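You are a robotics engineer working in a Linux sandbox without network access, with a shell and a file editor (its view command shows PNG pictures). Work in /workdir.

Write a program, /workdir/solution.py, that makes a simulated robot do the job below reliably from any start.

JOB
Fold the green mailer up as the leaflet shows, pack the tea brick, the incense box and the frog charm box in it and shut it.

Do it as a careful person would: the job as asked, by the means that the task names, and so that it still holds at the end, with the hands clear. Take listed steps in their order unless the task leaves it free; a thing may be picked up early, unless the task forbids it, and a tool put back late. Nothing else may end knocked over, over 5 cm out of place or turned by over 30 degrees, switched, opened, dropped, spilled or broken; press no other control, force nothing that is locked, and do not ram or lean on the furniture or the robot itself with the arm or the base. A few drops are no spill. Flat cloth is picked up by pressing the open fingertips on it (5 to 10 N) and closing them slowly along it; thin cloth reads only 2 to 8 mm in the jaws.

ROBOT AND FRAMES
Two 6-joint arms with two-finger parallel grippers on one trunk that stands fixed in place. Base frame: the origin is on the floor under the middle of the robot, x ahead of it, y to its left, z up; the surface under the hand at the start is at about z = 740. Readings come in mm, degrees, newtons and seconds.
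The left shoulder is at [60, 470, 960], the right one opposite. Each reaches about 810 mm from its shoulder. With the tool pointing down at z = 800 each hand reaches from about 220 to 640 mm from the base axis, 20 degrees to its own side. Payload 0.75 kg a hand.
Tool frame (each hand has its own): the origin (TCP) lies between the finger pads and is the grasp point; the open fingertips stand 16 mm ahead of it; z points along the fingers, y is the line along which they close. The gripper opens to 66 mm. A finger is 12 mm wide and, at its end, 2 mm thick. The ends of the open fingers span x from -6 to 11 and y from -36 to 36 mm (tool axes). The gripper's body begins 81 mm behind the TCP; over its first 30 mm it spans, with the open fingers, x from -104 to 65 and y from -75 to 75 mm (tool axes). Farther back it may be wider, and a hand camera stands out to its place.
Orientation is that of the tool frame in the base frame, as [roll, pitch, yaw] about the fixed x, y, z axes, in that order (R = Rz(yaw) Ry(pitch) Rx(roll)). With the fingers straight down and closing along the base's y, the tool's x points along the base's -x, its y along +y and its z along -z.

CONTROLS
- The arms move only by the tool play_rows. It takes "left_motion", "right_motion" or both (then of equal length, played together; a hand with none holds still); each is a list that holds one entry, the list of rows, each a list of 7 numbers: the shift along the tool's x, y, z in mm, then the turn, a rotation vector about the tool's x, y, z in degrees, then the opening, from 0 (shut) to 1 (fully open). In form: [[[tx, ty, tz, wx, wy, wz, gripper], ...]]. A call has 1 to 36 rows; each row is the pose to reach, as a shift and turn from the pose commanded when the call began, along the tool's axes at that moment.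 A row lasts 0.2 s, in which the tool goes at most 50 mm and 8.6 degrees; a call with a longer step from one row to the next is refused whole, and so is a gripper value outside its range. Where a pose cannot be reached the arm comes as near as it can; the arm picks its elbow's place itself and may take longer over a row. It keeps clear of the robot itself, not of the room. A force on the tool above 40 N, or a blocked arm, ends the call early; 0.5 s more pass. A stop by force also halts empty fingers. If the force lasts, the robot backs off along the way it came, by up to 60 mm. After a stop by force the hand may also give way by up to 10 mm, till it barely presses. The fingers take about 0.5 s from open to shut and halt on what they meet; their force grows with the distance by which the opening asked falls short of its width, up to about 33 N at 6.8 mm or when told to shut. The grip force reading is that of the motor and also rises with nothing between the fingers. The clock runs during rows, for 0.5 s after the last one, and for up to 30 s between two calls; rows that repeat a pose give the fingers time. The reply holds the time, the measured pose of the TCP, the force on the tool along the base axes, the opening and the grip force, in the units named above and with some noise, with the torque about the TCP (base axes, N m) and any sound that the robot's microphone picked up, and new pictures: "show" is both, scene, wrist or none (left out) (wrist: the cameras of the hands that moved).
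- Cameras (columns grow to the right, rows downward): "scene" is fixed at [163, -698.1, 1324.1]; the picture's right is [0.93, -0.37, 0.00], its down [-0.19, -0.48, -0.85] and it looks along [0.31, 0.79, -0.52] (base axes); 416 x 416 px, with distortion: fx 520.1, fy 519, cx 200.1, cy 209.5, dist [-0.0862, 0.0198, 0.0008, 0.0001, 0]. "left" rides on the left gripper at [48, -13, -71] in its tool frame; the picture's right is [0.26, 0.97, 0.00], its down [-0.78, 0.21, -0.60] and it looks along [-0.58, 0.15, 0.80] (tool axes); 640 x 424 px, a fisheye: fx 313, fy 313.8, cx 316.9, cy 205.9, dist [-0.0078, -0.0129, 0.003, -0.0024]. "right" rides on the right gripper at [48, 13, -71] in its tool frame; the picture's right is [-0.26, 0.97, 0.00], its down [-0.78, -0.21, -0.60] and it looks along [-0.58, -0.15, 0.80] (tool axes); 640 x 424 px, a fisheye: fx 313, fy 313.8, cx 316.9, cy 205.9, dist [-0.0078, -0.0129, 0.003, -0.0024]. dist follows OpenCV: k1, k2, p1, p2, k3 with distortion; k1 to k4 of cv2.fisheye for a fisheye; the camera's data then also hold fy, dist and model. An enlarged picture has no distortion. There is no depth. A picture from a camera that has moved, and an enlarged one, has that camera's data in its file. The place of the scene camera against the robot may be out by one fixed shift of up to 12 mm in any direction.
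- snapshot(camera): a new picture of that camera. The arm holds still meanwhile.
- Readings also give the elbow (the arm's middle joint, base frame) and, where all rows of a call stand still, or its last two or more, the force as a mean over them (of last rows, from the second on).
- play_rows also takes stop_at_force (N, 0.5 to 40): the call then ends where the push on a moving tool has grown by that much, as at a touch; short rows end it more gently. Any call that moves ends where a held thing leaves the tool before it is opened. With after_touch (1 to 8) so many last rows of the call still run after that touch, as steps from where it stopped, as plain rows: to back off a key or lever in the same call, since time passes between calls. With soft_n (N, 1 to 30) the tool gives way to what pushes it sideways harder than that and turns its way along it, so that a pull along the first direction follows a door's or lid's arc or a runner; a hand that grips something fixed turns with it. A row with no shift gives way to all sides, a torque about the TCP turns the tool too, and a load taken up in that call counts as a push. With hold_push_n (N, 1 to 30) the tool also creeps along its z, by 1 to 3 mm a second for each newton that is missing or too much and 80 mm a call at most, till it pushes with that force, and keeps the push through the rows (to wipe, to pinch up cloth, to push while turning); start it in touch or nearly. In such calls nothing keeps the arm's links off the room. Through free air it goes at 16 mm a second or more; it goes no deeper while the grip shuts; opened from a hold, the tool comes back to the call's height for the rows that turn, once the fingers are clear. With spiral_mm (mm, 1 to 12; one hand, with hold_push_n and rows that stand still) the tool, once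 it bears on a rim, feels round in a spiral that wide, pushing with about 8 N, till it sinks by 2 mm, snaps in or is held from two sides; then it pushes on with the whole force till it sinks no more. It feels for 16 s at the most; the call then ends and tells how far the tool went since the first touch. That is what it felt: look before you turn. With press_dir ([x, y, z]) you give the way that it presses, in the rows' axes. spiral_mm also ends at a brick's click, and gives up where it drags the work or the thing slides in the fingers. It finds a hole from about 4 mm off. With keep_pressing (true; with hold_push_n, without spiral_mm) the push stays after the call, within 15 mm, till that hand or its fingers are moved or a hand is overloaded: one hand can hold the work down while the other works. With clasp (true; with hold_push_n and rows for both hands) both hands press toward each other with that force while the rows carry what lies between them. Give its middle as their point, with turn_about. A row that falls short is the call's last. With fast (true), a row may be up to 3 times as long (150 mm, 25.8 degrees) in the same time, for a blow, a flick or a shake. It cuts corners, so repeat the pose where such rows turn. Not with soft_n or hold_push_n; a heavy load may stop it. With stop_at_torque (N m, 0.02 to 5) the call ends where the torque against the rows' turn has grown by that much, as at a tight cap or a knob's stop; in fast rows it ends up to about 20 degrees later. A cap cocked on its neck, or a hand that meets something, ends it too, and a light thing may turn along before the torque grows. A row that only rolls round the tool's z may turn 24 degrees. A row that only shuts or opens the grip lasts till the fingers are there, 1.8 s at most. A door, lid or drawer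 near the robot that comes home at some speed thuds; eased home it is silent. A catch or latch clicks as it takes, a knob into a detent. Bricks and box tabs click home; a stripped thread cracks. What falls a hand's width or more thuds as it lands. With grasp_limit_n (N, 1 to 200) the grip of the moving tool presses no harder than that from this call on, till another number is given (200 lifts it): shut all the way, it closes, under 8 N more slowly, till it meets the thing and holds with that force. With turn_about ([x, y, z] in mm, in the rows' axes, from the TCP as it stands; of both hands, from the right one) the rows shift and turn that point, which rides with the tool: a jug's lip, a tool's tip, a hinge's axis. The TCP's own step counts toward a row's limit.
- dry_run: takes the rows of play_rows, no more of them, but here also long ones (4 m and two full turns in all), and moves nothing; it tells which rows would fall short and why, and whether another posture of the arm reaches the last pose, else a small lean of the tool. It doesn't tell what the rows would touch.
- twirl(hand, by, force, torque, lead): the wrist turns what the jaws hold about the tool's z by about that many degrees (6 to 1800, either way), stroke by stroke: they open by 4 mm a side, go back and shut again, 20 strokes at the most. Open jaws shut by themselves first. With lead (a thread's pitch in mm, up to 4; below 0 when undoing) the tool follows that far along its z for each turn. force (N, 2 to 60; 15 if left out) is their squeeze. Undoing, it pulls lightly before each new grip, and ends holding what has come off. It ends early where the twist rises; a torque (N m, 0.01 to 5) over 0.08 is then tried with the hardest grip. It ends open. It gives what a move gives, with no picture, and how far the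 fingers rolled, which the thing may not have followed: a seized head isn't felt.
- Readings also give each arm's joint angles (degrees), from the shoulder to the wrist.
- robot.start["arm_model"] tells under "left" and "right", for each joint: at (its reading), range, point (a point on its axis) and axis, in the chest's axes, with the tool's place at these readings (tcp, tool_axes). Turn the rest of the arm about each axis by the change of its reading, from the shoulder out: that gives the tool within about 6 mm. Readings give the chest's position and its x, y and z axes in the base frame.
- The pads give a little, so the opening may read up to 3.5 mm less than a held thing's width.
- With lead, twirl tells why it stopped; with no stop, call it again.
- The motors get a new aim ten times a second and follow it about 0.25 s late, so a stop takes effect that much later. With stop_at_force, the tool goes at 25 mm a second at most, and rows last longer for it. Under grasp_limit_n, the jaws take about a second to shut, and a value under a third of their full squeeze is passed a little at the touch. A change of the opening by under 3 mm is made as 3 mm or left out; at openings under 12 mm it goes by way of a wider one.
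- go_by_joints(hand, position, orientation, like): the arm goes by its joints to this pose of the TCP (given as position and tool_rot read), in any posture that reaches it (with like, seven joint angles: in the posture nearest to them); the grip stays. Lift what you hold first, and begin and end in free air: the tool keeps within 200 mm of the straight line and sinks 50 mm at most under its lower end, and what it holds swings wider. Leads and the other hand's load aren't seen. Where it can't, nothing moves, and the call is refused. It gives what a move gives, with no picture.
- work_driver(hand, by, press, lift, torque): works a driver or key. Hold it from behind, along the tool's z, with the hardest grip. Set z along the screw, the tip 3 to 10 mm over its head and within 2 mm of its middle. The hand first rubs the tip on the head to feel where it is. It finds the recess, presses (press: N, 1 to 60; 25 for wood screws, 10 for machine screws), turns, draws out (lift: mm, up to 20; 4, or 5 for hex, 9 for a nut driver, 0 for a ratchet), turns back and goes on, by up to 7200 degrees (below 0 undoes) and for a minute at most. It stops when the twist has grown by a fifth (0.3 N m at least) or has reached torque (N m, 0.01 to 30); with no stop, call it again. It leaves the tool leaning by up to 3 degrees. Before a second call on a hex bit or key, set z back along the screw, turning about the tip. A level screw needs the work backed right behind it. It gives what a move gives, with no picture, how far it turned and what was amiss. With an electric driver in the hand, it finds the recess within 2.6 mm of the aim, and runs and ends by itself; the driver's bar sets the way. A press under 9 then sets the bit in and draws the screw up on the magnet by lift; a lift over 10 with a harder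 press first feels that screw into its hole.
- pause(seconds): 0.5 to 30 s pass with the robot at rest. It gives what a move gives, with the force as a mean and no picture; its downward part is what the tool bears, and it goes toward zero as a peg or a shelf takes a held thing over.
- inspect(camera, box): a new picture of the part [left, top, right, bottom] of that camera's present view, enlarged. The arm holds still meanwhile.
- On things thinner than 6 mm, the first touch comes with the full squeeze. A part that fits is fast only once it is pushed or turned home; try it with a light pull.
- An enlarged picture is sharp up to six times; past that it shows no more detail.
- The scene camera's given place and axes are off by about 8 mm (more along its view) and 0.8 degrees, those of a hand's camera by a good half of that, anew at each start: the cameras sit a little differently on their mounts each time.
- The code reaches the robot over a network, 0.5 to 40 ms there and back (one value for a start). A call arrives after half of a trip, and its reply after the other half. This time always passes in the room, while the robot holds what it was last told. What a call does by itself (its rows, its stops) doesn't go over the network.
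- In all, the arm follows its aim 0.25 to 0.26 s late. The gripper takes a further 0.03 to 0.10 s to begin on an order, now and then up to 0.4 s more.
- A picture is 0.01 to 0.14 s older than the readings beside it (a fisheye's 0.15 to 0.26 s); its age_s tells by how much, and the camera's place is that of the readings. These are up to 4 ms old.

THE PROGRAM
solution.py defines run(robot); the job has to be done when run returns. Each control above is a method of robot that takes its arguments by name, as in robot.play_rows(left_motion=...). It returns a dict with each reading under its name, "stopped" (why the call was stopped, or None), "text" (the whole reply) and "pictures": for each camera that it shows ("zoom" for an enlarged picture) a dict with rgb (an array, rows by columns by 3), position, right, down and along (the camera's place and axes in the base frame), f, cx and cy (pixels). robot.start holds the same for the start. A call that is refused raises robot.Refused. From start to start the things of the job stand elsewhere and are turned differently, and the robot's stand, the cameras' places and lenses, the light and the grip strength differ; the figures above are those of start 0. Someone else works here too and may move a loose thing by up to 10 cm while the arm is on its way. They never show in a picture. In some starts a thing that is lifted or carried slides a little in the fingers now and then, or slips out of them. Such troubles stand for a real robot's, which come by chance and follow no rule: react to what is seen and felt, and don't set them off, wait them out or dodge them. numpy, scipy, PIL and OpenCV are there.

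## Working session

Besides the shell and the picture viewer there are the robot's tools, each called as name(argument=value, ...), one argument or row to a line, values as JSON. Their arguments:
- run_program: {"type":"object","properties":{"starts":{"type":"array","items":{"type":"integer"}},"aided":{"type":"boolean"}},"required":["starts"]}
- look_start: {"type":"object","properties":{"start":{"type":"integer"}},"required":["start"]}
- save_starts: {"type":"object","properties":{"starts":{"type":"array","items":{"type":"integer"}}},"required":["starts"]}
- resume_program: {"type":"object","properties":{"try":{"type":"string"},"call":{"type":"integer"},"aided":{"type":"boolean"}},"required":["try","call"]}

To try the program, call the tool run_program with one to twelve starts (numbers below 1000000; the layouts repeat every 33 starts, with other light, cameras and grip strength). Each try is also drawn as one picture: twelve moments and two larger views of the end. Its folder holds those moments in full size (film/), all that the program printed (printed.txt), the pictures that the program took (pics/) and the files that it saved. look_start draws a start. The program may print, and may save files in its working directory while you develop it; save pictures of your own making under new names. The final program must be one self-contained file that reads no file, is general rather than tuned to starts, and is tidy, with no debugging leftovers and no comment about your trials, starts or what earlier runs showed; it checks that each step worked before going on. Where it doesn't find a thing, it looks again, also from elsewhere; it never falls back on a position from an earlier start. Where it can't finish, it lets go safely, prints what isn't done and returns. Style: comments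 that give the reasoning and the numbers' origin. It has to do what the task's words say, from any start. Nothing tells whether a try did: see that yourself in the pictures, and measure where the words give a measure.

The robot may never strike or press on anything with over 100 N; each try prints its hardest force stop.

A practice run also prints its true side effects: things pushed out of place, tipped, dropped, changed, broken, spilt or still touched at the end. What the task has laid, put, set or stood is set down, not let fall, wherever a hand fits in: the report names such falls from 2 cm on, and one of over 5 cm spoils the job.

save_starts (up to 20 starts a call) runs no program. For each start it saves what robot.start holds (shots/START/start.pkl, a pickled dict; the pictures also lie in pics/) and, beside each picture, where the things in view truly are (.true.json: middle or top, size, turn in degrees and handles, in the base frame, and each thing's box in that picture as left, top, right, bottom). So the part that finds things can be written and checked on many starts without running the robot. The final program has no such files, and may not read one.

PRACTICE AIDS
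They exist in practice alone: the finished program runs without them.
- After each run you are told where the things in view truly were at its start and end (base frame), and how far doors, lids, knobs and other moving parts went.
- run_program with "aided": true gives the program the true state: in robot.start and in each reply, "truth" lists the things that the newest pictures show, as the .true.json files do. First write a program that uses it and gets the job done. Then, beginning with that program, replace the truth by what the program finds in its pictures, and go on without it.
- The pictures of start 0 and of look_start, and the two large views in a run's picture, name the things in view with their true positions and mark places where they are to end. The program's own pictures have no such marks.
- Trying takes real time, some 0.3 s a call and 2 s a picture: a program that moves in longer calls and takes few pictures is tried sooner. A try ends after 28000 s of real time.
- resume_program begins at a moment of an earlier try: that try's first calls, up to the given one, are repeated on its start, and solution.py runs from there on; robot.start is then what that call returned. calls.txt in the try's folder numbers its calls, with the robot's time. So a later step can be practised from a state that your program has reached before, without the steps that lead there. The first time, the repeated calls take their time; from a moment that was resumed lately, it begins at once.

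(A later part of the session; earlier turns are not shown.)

resume_program(
  try="074_start22",
  call=479,
  aided=true,
)

```text
start 22: the program ran to its end; ended at 1090 s after 7 calls; force stops 0; side effects: none; picture: runs/075_start22/film.png
truly, at the start (base frame, mm): green mailer middle [340.0, 6.0, 741.0], turned -85.0 degrees; tea brick middle [444.0, 275.0, 748.0], turned 142.0 degrees; green mailer inside top [344.0, 7.0, 743.0], turned -85.0 degrees; incense box middle [358.0, -316.0, 748.0], turned 128.0 degrees; frog charm box middle [476.0, -252.0, 748.0], turned 73.0 degrees; green mailer left back ear middle [413.0, 120.0, 741.0], turned to 0.0 degrees (shut 90.0, open 0.0); green mailer left outer wall middle [329.0, 128.0, 741.0], turned to -0.0 degrees (shut 90.0, open 0.0); green mailer left wall top middle [326.0, 164.0, 741.0], turned to -0.0 degrees (shut 90.0, open 0.0); green mailer left inner wall middle [323.0, 200.0, 741.0], turned to -0.0 degrees (shut 90.0, open 0.0); green mailer left lid wing middle [496.0, 122.0, 741.0], turned to 0.0 degrees (shut 90.0, open 0.0); green mailer back wall middle [424.0, 14.0, 741.0], turned to -0.0 degrees (shut 90.0, open 0.0); green mailer left front ear middle [248.0, 106.0, 741.0], turned to -0.0 degrees (shut 90.0, open 0.0); green mailer lid middle [506.0, 21.0, 741.0], turned to -0.0 degrees (shut 90.0, open 0.0); green mailer front wall middle [257.0, -1.0, 741.0], turned to 0.0 degrees (shut 90.0, open 0.0); green mailer right inner wall middle [358.0, -188.0, 741.0], turned to -0.0 degrees (shut 90.0, open 0.0); green mailer tuck flap middle [584.0, 28.0, 741.0], turned to -0.0 degrees (shut 90.0, open 0.0)
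truly, at the end (base frame, mm): green mailer middle [387.0, 8.0, 741.0], turned -91.0 degrees; tea brick middle [444.0, 275.0, 748.0], turned 142.0 degrees; green mailer inside top [391.0, 8.0, 743.0], turned -91.0 degrees; incense box middle [358.0, -316.0, 748.0], turned 128.0 degrees; frog charm box middle [476.0, -252.0, 748.0], turned 73.0 degrees; green mailer left inner wall middle [390.0, 172.0, 808.0], turned to 40.4 degrees (shut 90.0, open 0.0); green mailer left lid wing middle [441.0, 109.0, 857.0], turned to 0.1 degrees (shut 90.0, open 0.0); green mailer right lid wing middle [438.0, -94.0, 857.0], turned to 1.3 degrees (shut 90.0, open 0.0); green mailer left wall top middle [389.0, 158.0, 775.0], turned to 0.8 degrees (shut 90.0, open 0.0); green mailer right wall top middle [386.0, -77.0, 809.0], turned to 90.2 degrees (shut 90.0, open 0.0); green mailer tuck flap middle [437.0, 8.0, 936.0], turned to 6.7 degrees (shut 90.0, open 0.0); green mailer left outer wall middle [389.0, 126.0, 758.0], turned to 28.7 degrees (shut 90.0, open 0.0); small teal cup middle [450.0, -500.0, 759.0], turned -90.0 degrees; small yellow cup middle [360.0, -500.0, 759.0], turned -90.0 degrees; green mailer left back ear middle [418.0, 94.0, 774.0], turned to 86.6 degrees (shut 90.0, open 0.0); white mug lid middle [345.0, 490.0, 755.0], turned -90.0 degrees
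truly, parts that move: green mailer left back ear turns from 90 (shut) to 0 (open) degrees: 0 at the start, 0 to 86.6 on the way, 86.6 at the end; green mailer left outer wall turns from 90 (shut) to 0 (open) degrees: -0 at the start, -0 to 62.9 on the way, 28.7 at the end; green mailer left wall top turns from 90 (shut) to 0 (open) degrees: -0 at the start, -0.2 to 6.9 on the way, 0.8 at the end; green mailer left inner wall turns from 90 (shut) to 0 (open) degrees: -0 at the start, -0 to 68 on the way, 40.4 at the end; green mailer left lid wing turns from 90 (shut) to 0 (open) degrees: 0 at the start, 0 to 0.1 on the way, 0.1 at the end; green mailer back wall turns from 90 (shut) to 0 (open) degrees: -0 at the start, -0 to 88.6 on the way, 88.6 at the end; green mailer left front ear turns from 90 (shut) to 0 (open) degrees: -0 at the start, -0 to 90.2 on the way, 90.2 at the end; green mailer lid turns from 90 (shut) to 0 (open) degrees: -0 at the start, -0 to 1.1 on the way, 1 at the end
   choose (180, 0, 0, -25) 29.5
FAIL 485 Trouble('the left hand cannot make its stroke') ['trial:1449', 'make_side:1210', 'sweep:768']
ERR own -0,1,2 oth -0,1,1 m 387 8 -1 0 | S+=28.7 T+=0.8
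```

```bash
cd /workdir/src && sed -i 's/np.interp(curl, (110, 140), (22, 0))$/np.interp(side + curl, (110, 185, 200, 230), (10, 20, 20, 0))/' g_fold.py && grep -n "reach, lean" g_fold.py && M=385,8,0 python3 dry.py t5.py && M=395,-10,3 python3 dry.py t5.py && ST=074/broken ./mk.sh t5.py
```

```text
376:            reach, lean = np.interp(curl, (100, 115, 140, 180), (18, 36, 40, 44)), np.interp(side + curl, (110, 185, 200, 230), (10, 20, 20, 0))
   choose (180, 0, 0, -25) 29.53542673966092
   choose (90, 0, -25, -52) 21.733345588126085
raised     left ease/deck/hand/table [37 63 50 20] right ease/deck/hand/table [ 28  72  50 103]Traceback (most recent call last):
  File "/workdir/src/dry.py", line 30, in <module>
    t=time.time(); trial(Dry()); print('cpu %.0f'%(time.time()-t))
                   ~~~~~^^^^^^^
  File "/workdir/tmp/all.py", line 1448, in trial
    b.make_side(); b.hands_off(); b.show('end'); b.mark('box')
    ~~~~~~~~~~~^^
  File "/workdir/tmp/all.py", line 1247, in make_side
    self.lift_off(arm, 90 * UP)
    ~~~~~~~~~~~~~^^^^^^^^^^^^^^
  File "/workdir/tmp/all.py", line 854, in lift_off
    self.go(arm, pose.moved(step / 5), pose.moved(step), speed=10)
    ~~~~~~~^^^^^^^^^^^^^^^^^^^^^^^^^^^^^^^^^^^^^^^^^^^^^^^^^^^^^^^
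  File "/workdir/tmp/all.py", line 670, in go
    self.play({arm: self.track(arm, poses, speed, spin)}, **options)
    ~~~~~~~~~^^^^^^^^^^^^^^^^^^^^^^^^^^^^^^^^^^^^^^^^^^^^^^^^^^^^^^^
  File "/workdir/src/dry.py", line 21, in play
    super().play(tr)
    ~~~~~~~~~~~~^^^^
  File "/workdir/tmp/all.py", line 627, in play
    raise Trouble('the hands would meet')
Trouble: the hands would meet
```

```bash
cd /workdir/src && python3 - <<'E'
s=open('g_fold.py').read()
s=s.replace('''        avoid = np.vstack([self.sweep(arm, rise), self.sweep(arm, self.roll_strokes())])
''','''        roll = self.roll_strokes()
        avoid = np.vstack([self.sweep(arm, rise), self.sweep(arm, roll + [roll[-1].moved(90 * UP, grip=.5)])])
''')
open('g_fold.py','w').write(s)
E
M=385,8,0 python3 dry.py t5.py && M=395,-10,3 python3 dry.py t5.py && ST=074/broken ./mk.sh t5.py
```

```text
   choose (180, 0, 0, -25) 29.53542673966092
   choose (90, 0, -40, -42) 17.90368651102426
raised     left ease/deck/hand/table [37 63 50 20] right ease/deck/hand/table [23 72 50 78]
side       left ease/deck/hand/table [25 65 26 99] right ease/deck/hand/table [28 82 46 79]
end        left ease/deck/hand/table [ 48 115  50 194] right ease/deck/hand/table [ 34  98  50 132]
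cpu 1
   choose (180, 0, 0, -25) 29.53542673966092
   choose (90, 0, -40, -42) 17.90368651102438
raised     left ease/deck/hand/table [34 55 50 20] right ease/deck/hand/table [27 87 50 78]
side       left ease/deck/hand/table [26 70 26 99] right ease/deck/hand/table [33 98 46 79]
end        left ease/deck/hand/table [ 51 118  50 195] right ease/deck/hand/table [ 38 112  50 132]
cpu 1074_start22 ['broken 479']
```

resume_program(
  try="074_start22",
  call=479,
  aided=true,
)

```text
start 22: the program ran to its end; ended at 1200 s after 67 calls; force stops 0; side effects: none; picture: runs/076_start22/film.png
truly, at the start (base frame, mm): green mailer middle [340.0, 6.0, 741.0], turned -85.0 degrees; tea brick middle [444.0, 275.0, 748.0], turned 142.0 degrees; green mailer inside top [344.0, 7.0, 743.0], turned -85.0 degrees; incense box middle [358.0, -316.0, 748.0], turned 128.0 degrees; frog charm box middle [476.0, -252.0, 748.0], turned 73.0 degrees; green mailer left back ear middle [413.0, 120.0, 741.0], turned to 0.0 degrees (shut 90.0, open 0.0); green mailer left outer wall middle [329.0, 128.0, 741.0], turned to -0.0 degrees (shut 90.0, open 0.0); green mailer left wall top middle [326.0, 164.0, 741.0], turned to -0.0 degrees (shut 90.0, open 0.0); green mailer left inner wall middle [323.0, 200.0, 741.0], turned to -0.0 degrees (shut 90.0, open 0.0); green mailer left lid wing middle [496.0, 122.0, 741.0], turned to 0.0 degrees (shut 90.0, open 0.0); green mailer back wall middle [424.0, 14.0, 741.0], turned to -0.0 degrees (shut 90.0, open 0.0); green mailer left front ear middle [248.0, 106.0, 741.0], turned to -0.0 degrees (shut 90.0, open 0.0); green mailer lid middle [506.0, 21.0, 741.0], turned to -0.0 degrees (shut 90.0, open 0.0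); green mailer front wall middle [257.0, -1.0, 741.0], turned to 0.0 degrees (shut 90.0, open 0.0); green mailer right inner wall middle [358.0, -188.0, 741.0], turned to -0.0 degrees (shut 90.0, open 0.0); green mailer tuck flap middle [584.0, 28.0, 741.0], turned to -0.0 degrees (shut 90.0, open 0.0)
truly, at the end (base frame, mm): green mailer middle [385.0, 8.0, 741.0], turned -91.0 degrees; tea brick middle [444.0, 275.0, 748.0], turned 142.0 degrees; green mailer inside top [389.0, 8.0, 743.0], turned -91.0 degrees; incense box middle [358.0, -316.0, 748.0], turned 128.0 degrees; frog charm box middle [476.0, -252.0, 748.0], turned 73.0 degrees; green mailer left lid wing middle [438.0, 108.0, 857.0], turned to 0.1 degrees (shut 90.0, open 0.0); green mailer right lid wing middle [433.0, -95.0, 857.0], turned to 1.3 degrees (shut 90.0, open 0.0); green mailer left wall top middle [387.0, 93.0, 809.0], turned to 85.6 degrees (shut 90.0, open 0.0); green mailer tuck flap middle [432.0, 7.0, 936.0], turned to 6.7 degrees (shut 90.0, open 0.0); green mailer right wall top middle [383.0, -77.0, 809.0], turned to 90.2 degrees (shut 90.0, open 0.0); green mailer left outer wall middle [387.0, 96.0, 775.0], turned to 89.6 degrees (shut 90.0, open 0.0); small teal cup middle [450.0, -500.0, 759.0], turned -90.0 degrees; small yellow cup middle [360.0, -500.0, 759.0], turned -90.0 degrees; green mailer left back ear middle [416.0, 92.0, 774.0], turned to 89.4 degrees (shut 90.0, open 0.0); green mailer left inner wall middle [387.0, 89.0, 776.0], turned to 93.8 degrees (shut 90.0, open 0.0); white mug lid middle [345.0, 490.0, 755.0], turned -90.0 degrees
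truly, parts that move: green mailer left back ear turns from 90 (shut) to 0 (open) degrees: 0 at the start, 0 to 90.2 on the way, 89.4 at the end; green mailer left outer wall turns from 90 (shut) to 0 (open) degrees: -0 at the start, -0 to 90.4 on the way, 89.6 at the end; green mailer left wall top turns from 90 (shut) to 0 (open) degrees: -0 at the start, -0 to 85.6 on the way, 85.6 at the end; green mailer left inner wall turns from 90 (shut) to 0 (open) degrees: -0 at the start, -0 to 100 on the way, 93.8 at the end; green mailer left lid wing turns from 90 (shut) to 0 (open) degrees: 0 at the start, 0 to 0.1 on the way, 0.1 at the end; green mailer back wall turns from 90 (shut) to 0 (open) degrees: -0 at the start, -0 to 89.4 on the way, 89.4 at the end; green mailer left front ear turns from 90 (shut) to 0 (open) degrees: -0 at the start, -0 to 90.2 on the way, 89.4 at the end; green mailer lid turns from 90 (shut) to 0 (open) degrees: -0 at the start, -0 to 1 on the way, 0.9 at the end
   choose (180, 0, 0, -25) 29.5
   choose (90, 0, -40, -42) 15.8
front held at 10.1 298.8 266.3 miss -0.6 0.5 1.7 F 1 -0 0 gap 53.0 0.0 | oF 1 3 7 | m 385.2 8.1 -1.3 0.0 
up at -26.7 168.4 23.9 miss -1.7 1.5 -0.5 F -1 1 0 gap 0.0 24.9 | oF 3 3 7 | m 385.1 8.0 -1.2 0.0 S+=28.6 T+=0.8
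half at -25.9 143.2 64.6 miss -0.9 1.5 -1.4 F -2 2 -0 gap 0.0 24.8 | oF 2 2 7 | m 385.1 8.0 -1.2 0.0 S+=44.5
stop at -25.2 69.3 84.6 miss -0.2 1.9 -0.9 F -1 2 1 gap 0.0 24.6 | oF 2 2 7 | m 385.1 8.0 -1.2 0.0 BE+=90.1 S+=90.4 T+=7.5 I+=61.2
flat at -24.7 60.6 78.0 miss 0.3 0.6 2.0 F -2 1 3 gap 0.0 24.8 | oF 2 2 7 | m 385.1 8.0 -1.2 0.0 T+=10.5 I+=80.0
(0, -5, -8) at -25.7 57.1 75.2 miss -0.7 -0.9 2.2 F -2 3 8 gap 0.0 24.8 | oF 2 1 7 | m 385.1 8.0 -1.2 0.0 T+=29.2 I+=66.2
(0, -8, -16) at -25.8 57.0 75.2 miss -0.8 -1.0 2.2 F 1 3 13 gap 0.0 24.7 | oF 2 1 7 | m 385.1 8.0 -1.2 0.0 
(0, -6, -24) at -25.8 57.9 69.8 miss -0.8 -0.1 -3.2 F 0 2 16 gap 0.0 24.3 | oF 1 1 6 | m 385.1 8.0 -1.2 0.0 S+=85.9 T+=84.8 I+=36.1
raised own 1,2,-0 oth -1,-1,-4 m 385 8 -1 0 | S+=46.4 T+=42.5 I+=43.5
stood at 2.8 99.3 61.6 miss 0.4 3.5 -0.1 F -1 3 -0 gap 64.0 0.0 | oF 2 1 6 | m 385.1 8.0 -1.2 0.0 S+=78.0 T+=56.9 I+=51.4
caught at 1.1 72.3 52.8 miss -0.2 2.3 -0.5 F -0 1 -1 gap 44.3 0.7 | oF 1 1 6 | m 385.1 8.0 -1.2 0.0 S+=83.5 I+=63.1
over at 1.5 79.2 29.6 miss 1.5 -4.1 4.2 F -1 -0 5 gap 17.2 8.9 | oF 1 -0 8 | m 385.1 8.0 -1.2 0.0 S+=90.3 T+=77.3 I+=91.2
squeezed at 1.5 80.1 29.7 miss 1.5 -3.2 4.4 F -3 3 8 gap 15.2 13.2 | oF 1 1 5 | m 385.1 7.7 -1.3 0.0 T+=73.3 I+=97.8
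! 521 ['heard: click']
down at 0.3 83.8 22.2 miss 0.3 0.5 -3.2 F 5 -6 18 gap 8.6 14.3 | oF 0 -1 7 | m 385.1 7.7 -1.3 0.0 FE+=89.5 T+=80.3 I+=100.0
open at -0.2 84.1 22.2 miss -0.2 0.8 -3.2 F 1 -4 -2 gap 32.6 0.0 | oF 0 -1 7 | m 384.9 8.0 -1.2 0.0 
lifted at -0.4 83.9 116.2 miss -0.4 0.6 0.8 F 1 -2 -0 gap 32.6 0.0 | oF -0 -2 8 | m 384.9 8.0 -1.2 0.0 
12 at 0.7 81.9 72.6 miss 0.7 -1.1 2.6 F 2 -3 10 gap 0.0 24.7 | oF 0 0 7 | m 384.9 8.0 -1.2 0.0 
21 at 0.8 82.0 72.2 miss 0.8 -1.0 2.2 F 3 -4 16 gap 0.0 24.6 | oF 1 0 7 | m 384.9 8.0 -1.2 0.0 S+=89.6 T+=85.1 I+=94.2
side own 2,1,3 oth 1,1,-2 m 385 8 -1 0 | 
end own 0,1,1 oth 0,-1,1 m 385 8 -1 0 |
```

```bash
cd /workdir
cat runs/076_start22/marks.txt; ls runs/076_start22; ls tmp/*.png dev | head -60; RUN=076 dev/v.sh 2 700 'v*side*' 'v*end*'
```

```text
raised1 508
lifted1 528
box 546
calls.txt
film
film.png
log.pkl
marks.txt
pics
printed.txt
solution.py
state_box.pkl
state_lifted1.pkl
state_raised1.pkl
v25_raised.png
v26_side.png
v27_end.png
tmp/blank.png
tmp/leaf.png
tmp/s.png
tmp/sc0.png
tmp/sc1.png
tmp/sc2.png

dev:
base.py
clear.py
ctl.py
e1.py
e2.py
e3.py
e4.py
e5.py
e6.py
e7.py
e8.py
e9.py
env.py
env2.py
kin.py
mk.sh
model.py
ops.py
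sheet.py
v.sh
```

View /workdir/tmp/s.png

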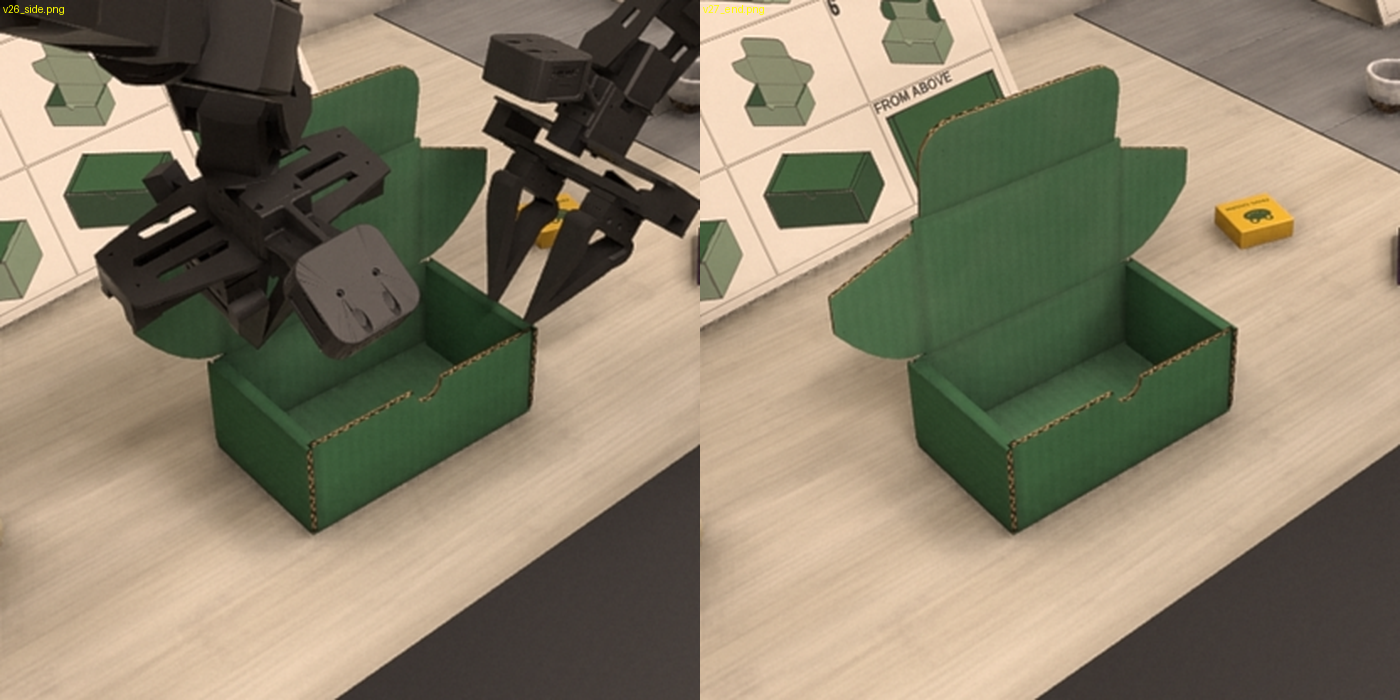

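```bash
cd /workdir/src
cat > h_shut.py <<'E'
    # -- The lid

    def fold_wing(self, top):
        """One finger takes the wing round till it nearly lies on the lid, while the other backs the lid."""
        arm, wing = self.own, ('wing', 1)
        self.hands_off()
        self.locate()
        first = self.fold(wing) - 15

        def stroke(look, lean):
            poses = []
            for angle in [first, *steps(first, top, 6)]:
                point = self.spot(wing, vec(LID + 52, WING + np.interp(angle, (40, 120), (46, 36)), -.5), {wing: angle})
                behind = self.spot('lid', vec(LID + 52, 0, -np.interp(angle, (90, 130), (12, .5))))[0]
                axes = rz(np.interp(angle, (0, 80), (-25, 0))) @ upright(look, 0, lean)
                poses.append(finger_at(point, axes, X, np.clip((behind - point[0]) / 66, 0, 1)))
            leave = poses[:-int((top - 65) / 6):-2]
            return [poses[0].moved(-50 * poses[0].axes[:, 2]), *poses], leave + [leave[-1].moved(vec(0, 45, 30))]
        options = {(look, 0, lean): stroke(look, lean) for look in (90, -90) for lean in (50, 60, 70)}
        push, leave = options[self.choose(arm, {k: a + b for k, (a, b) in options.items()}, ['lid', wing])]
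        self.hold_front(self.sweep(arm, push + leave), 26, 18)
        self.locate()
        self.approach(arm, push + leave)
        for k in (slice(0, 8), slice(8, 12), slice(12, 22), slice(22, None)):
            self.go(arm, *push[k], speed=10)
            self.peek('wing')
        self.go(arm, *leave)
        self.expect({wing: set_after(top)})
        self.let_go(self.other)
        self.report_view('rest')

    def shut(self):
        """One finger bends the tuck flap in while the other pushes the lid down."""
        arm = self.own
        self.hands_off()
        self.locate()
        lid, first = self.fold('lid'), self.fold('tuck') - 15

        def stroke(look, aside, y):
            def wedge(lid, tuck):
                shape, lean = {'lid': lid, 'tuck': tuck}, np.interp(lid, (0, 50), (0, -15))
                axes = ry(lean) @ upright(look, 0, aside)
                point = self.spot('tuck', vec(TUCK + 34, y, -np.interp(tuck, (0, 30), (14, .5))), shape)
                normal, on_lid = self.placed('lid', shape)[0][:, 2], self.spot('lid', vec(TUCK, y, -.5), shape)
                gap = (on_lid - point) @ normal / (ry(lean)[:, 0] @ normal) + np.interp(tuck, (60, 100), (15, 0))
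                return finger_at(point, axes, X, np.clip(gap / 66, 0, 1))
            poses = [wedge(lid, tuck) for tuck in [first, *steps(first, 118, 6)]]
            poses += [wedge(angle, np.interp(angle, (50, 65), (118, 112))) for angle in steps(lid, 66, 3)]
            press = [finger_at(self.spot('lid', vec(TUCK - np.interp(angle, (66, 85), (52, 35)), y, -.5), {'lid': angle}),
                               ry(np.interp(angle, (66, 80), (-15, 0))) @ upright(look, 0, aside), -X) for angle in steps(66, 90, 3)]
            return [poses[0].moved(-50 * poses[0].axes[:, 2]), *poses], press
        options = {(look, 0, aside, y): stroke(look, aside, y) for look in (90, -90) for aside in (10, 20, 30) for y in (-30, -10)}
        carry, press = options[self.choose(arm, {k: a + b for k, (a, b) in options.items()}, ['lid', 'tuck', 'front'])]
        self.pin([(10, -85, 70)], carry + press, [{'lid': a, 'tuck': 115} for a in (30, 60, 90)], 26)
        self.locate()
        self.approach(arm, carry + press)
        for k in range(0, len(carry), 6):
            self.go(arm, *carry[k:k + 6], speed=10)
            self.peek(k)
        self.report_view('entered')
        self.go(arm, *press, speed=8)
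        self.peek('down')
        for force in (6, 12, 20):
            self.go(arm, *[press[-1].moved(push=-force * UP)] * 2)
            self.peek(force)
        self.expect({'lid': 90, 'tuck': 90})
        self.hands_off()
        self.report_view('shut')

E
python3 - <<'E'
s=open('g_fold.py').read()
i=s.index("    def mark(self, tag):"); hooks=s[i:]; s=s[:i]; open('y_hooks.py','w').write(hooks)
s=s.replace("def hold_front(self, avoid):","def hold_front(self, avoid, depth=17, force=10):").replace("(-117.8 + 17, y, CARD / 2)","(-117.8 + depth, y, CARD / 2)").replace("*[pull[-1].moved(push=-10 * UP)] * 2, speed=4)","*[pull[-1].moved(push=-force * UP)] * 2, speed=4)")
s=s.replace('''        held = self.aim(self.other).moved(push=NONE)
        self.go(self.other, held, held, *[held.moved(grip=.45)] * 3)
        self.lift_off(self.other)
''','''        self.let_go(self.other)
''')
s=s.replace('''    def pin(self, points''','''    def let_go(self, arm):
        held = self.aim(arm).moved(push=NONE)
        self.go(arm, held, held, *[held.moved(grip=.45)] * 3)
        self.lift_off(arm)

    def pin(self, points''')
s=s.replace("norm(held.at[:2] - point) < 12","norm(held.at[:2] - point[:2]) < 12")
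s=s.replace('''        card, hand = card[card[:, 2] > TABLE + 8], self.sweep(self.own, stroke)
''','''        spot = self.mailer.origin + self.frame @ vec(*points[0], CARD)[:3]
        card, hand = card[(card[:, 2] > TABLE + 8) & (np.linalg.norm(card - spot, axis=1) > 14)], self.sweep(self.own, stroke)
''')
s=s.replace("            if self.is_free(self.other, down, 4):","            if self.is_free(self.other, down[:2], 4):")
open('g_fold.py','w').write(s)
s=open('e_move.py').read()
s=s.replace("pose = Pose(vec(*point, CARD), axes)","pose = Pose(vec(*point, CARD)[:3], axes)")
open('e_move.py','w').write(s)
E
cat > t5.py <<'E'
def trial(b):
    if hasattr(b,'acc'):
        b.expect({'front':90,'back':90,'tuck':7})
        for s in(1,-1): b.expect({('front ear',s):90,('back ear',s):90,('side',s):90,('top',s):90,('inner',s):90})
    for s in(1,-1): b.face(s); b.fold_wing(171); b.mark(f'wing{s}')
    b.face(1); b.shut(); b.mark('shut')
E
M=385,8,0 python3 dry.py t5.py
```

```text
   choose (90, 0, 70) 25.38931517796221
   choose (90, 0, -25, -52) 13.305842421489423
rest       left ease/deck/hand/table [ 37 168  50  45] right ease/deck/hand/table [32 80 50 95]
   choose (90, 0, 70) 25.389315177962175
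   choose (90, 0, -25, -52) 12.0
rest       left ease/deck/hand/table [32 82 50 89] right ease/deck/hand/table [ 36 110  50  45]
   choose (90, 0, 20, -10) 23.966987745624266
   pin [ 10. -85.  70.] [ 0.   0.7 -0.7]
entered    left ease/deck/hand/table [ 25 100  49 130] right ease/deck/hand/table [ 16 101  50  83]
shut       left ease/deck/hand/table [ 34  90  49 132] right ease/deck/hand/table [ 16 101  50  83]
cpu 3
```

```bash
cd /workdir/src; ls -la; wc -l *.py; cat h_shut.py; cat t5.py
```

```text
total 144
drwxr-xr-x  2 agent agent  4096 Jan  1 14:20 .
drwxr-xr-x 10 agent agent  4096 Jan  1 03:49 ..
-rw-r--r--  1 agent agent  1519 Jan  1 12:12 a_math.py
-rw-r--r--  1 agent agent  8553 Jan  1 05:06 b_arm.py
-rw-r--r--  1 agent agent  5523 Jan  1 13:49 c_card.py
-rw-r--r--  1 agent agent  9019 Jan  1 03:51 d_see.py
-rw-r--r--  1 agent agent  1671 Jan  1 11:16 dry.py
-rw-r--r--  1 agent agent 14344 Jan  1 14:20 e_move.py
-rw-r--r--  1 agent agent  1361 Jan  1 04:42 f_job.py
-rw-r--r--  1 agent agent 27137 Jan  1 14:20 g_fold.py
-rw-r--r--  1 agent agent  3858 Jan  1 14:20 h_shut.py
-rw-r--r--  1 agent agent  4543 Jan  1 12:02 lib.py
-rwxr-xr-x  1 agent agent  1222 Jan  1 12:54 mk.sh
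-rw-r--r--  1 agent agent   188 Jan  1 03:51 t1.py
-rw-r--r--  1 agent agent   365 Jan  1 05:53 t2.py
-rw-r--r--  1 agent agent   653 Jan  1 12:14 t3.py
-rw-r--r--  1 agent agent   409 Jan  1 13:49 t4.py
-rw-r--r--  1 agent agent   312 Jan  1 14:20 t5.py
-rw-r--r--  1 agent agent   205 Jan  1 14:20 y_hooks.py
-rw-r--r--  1 agent agent  5285 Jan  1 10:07 z_dev.py
   71 a_math.py
  154 b_arm.py
  118 c_card.py
  174 d_see.py
   30 dry.py
  273 e_move.py
   29 f_job.py
  483 g_fold.py
   69 h_shut.py
   58 lib.py
    4 t1.py
    8 t2.py
   15 t3.py
   10 t4.py
    6 t5.py
   16 y_hooks.py
   73 z_dev.py
 1591 total
    # -- The lid

    def fold_wing(self, top):
        """One finger takes the wing round till it nearly lies on the lid, while the other backs the lid."""
        arm, wing = self.own, ('wing', 1)
        self.hands_off()
        self.locate()
        first = self.fold(wing) - 15

        def stroke(look, lean):
            poses = []
            for angle in [first, *steps(first, top, 6)]:
                point = self.spot(wing, vec(LID + 52, WING + np.interp(angle, (40, 120), (46, 36)), -.5), {wing: angle})
                behind = self.spot('lid', vec(LID + 52, 0, -np.interp(angle, (90, 130), (12, .5))))[0]
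                axes = rz(np.interp(angle, (0, 80), (-25, 0))) @ upright(look, 0, lean)
                poses.append(finger_at(point, axes, X, np.clip((behind - point[0]) / 66, 0, 1)))
            leave = poses[:-int((top - 65) / 6):-2]
            return [poses[0].moved(-50 * poses[0].axes[:, 2]), *poses], leave + [leave[-1].moved(vec(0, 45, 30))]
        options = {(look, 0, lean): stroke(look, lean) for look in (90, -90) for lean in (50, 60, 70)}
        push, leave = options[self.choose(arm, {k: a + b for k, (a, b) in options.items()}, ['lid', wing])]
        self.hold_front(self.sweep(arm, push + leave), 26, 18)
        self.locate()
        self.approach(arm, push + leave)
        for k in (slice(0, 8), slice(8, 12), slice(12, 22), slice(22, None)):
            self.go(arm, *push[k], speed=10)
            self.peek('wing')
        self.go(arm, *leave)
        self.expect({wing: set_after(top)})
        self.let_go(self.other)
        self.report_view('rest')

    def shut(self):
        """One finger bends the tuck flap in while the other pushes the lid down."""
        arm = self.own
        self.hands_off()
        self.locate()
        lid, first = self.fold('lid'), self.fold('tuck') - 15

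        def stroke(look, aside, y):
            def wedge(lid, tuck):
                shape, lean = {'lid': lid, 'tuck': tuck}, np.interp(lid, (0, 50), (0, -15))
                axes = ry(lean) @ upright(look, 0, aside)
                point = self.spot('tuck', vec(TUCK + 34, y, -np.interp(tuck, (0, 30), (14, .5))), shape)
                normal, on_lid = self.placed('lid', shape)[0][:, 2], self.spot('lid', vec(TUCK, y, -.5), shape)
                gap = (on_lid - point) @ normal / (ry(lean)[:, 0] @ normal) + np.interp(tuck, (60, 100), (15, 0))
                return finger_at(point, axes, X, np.clip(gap / 66, 0, 1))
            poses = [wedge(lid, tuck) for tuck in [first, *steps(first, 118, 6)]]
            poses += [wedge(angle, np.interp(angle, (50, 65), (118, 112))) for angle in steps(lid, 66, 3)]
            press = [finger_at(self.spot('lid', vec(TUCK - np.interp(angle, (66, 85), (52, 35)), y, -.5), {'lid': angle}),
                               ry(np.interp(angle, (66, 80), (-15, 0))) @ upright(look, 0, aside), -X) for angle in steps(66, 90, 3)]
            return [poses[0].moved(-50 * poses[0].axes[:, 2]), *poses], press
        options = {(look, 0, aside, y): stroke(look, aside, y) for look in (90, -90) for aside in (10, 20, 30) for y in (-30, -10)}
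        carry, press = options[self.choose(arm, {k: a + b for k, (a, b) in options.items()}, ['lid', 'tuck', 'front'])]
        self.pin([(10, -85, 70)], carry + press, [{'lid': a, 'tuck': 115} for a in (30, 60, 90)], 26)
        self.locate()
        self.approach(arm, carry + press)
        for k in range(0, len(carry), 6):
            self.go(arm, *carry[k:k + 6], speed=10)
            self.peek(k)
        self.report_view('entered')
        self.go(arm, *press, speed=8)
        self.peek('down')
        for force in (6, 12, 20):
            self.go(arm, *[press[-1].moved(push=-force * UP)] * 2)
            self.peek(force)
        self.expect({'lid': 90, 'tuck': 90})
        self.hands_off()
        self.report_view('shut')

def trial(b):
    if hasattr(b,'acc'):
        b.expect({'front':90,'back':90,'tuck':7})
        for s in(1,-1): b.expect({('front ear',s):90,('back ear',s):90,('side',s):90,('top',s):90,('inner',s):90})
    for s in(1,-1): b.face(s); b.fold_wing(171); b.mark(f'wing{s}')
    b.face(1); b.shut(); b.mark('shut')
```

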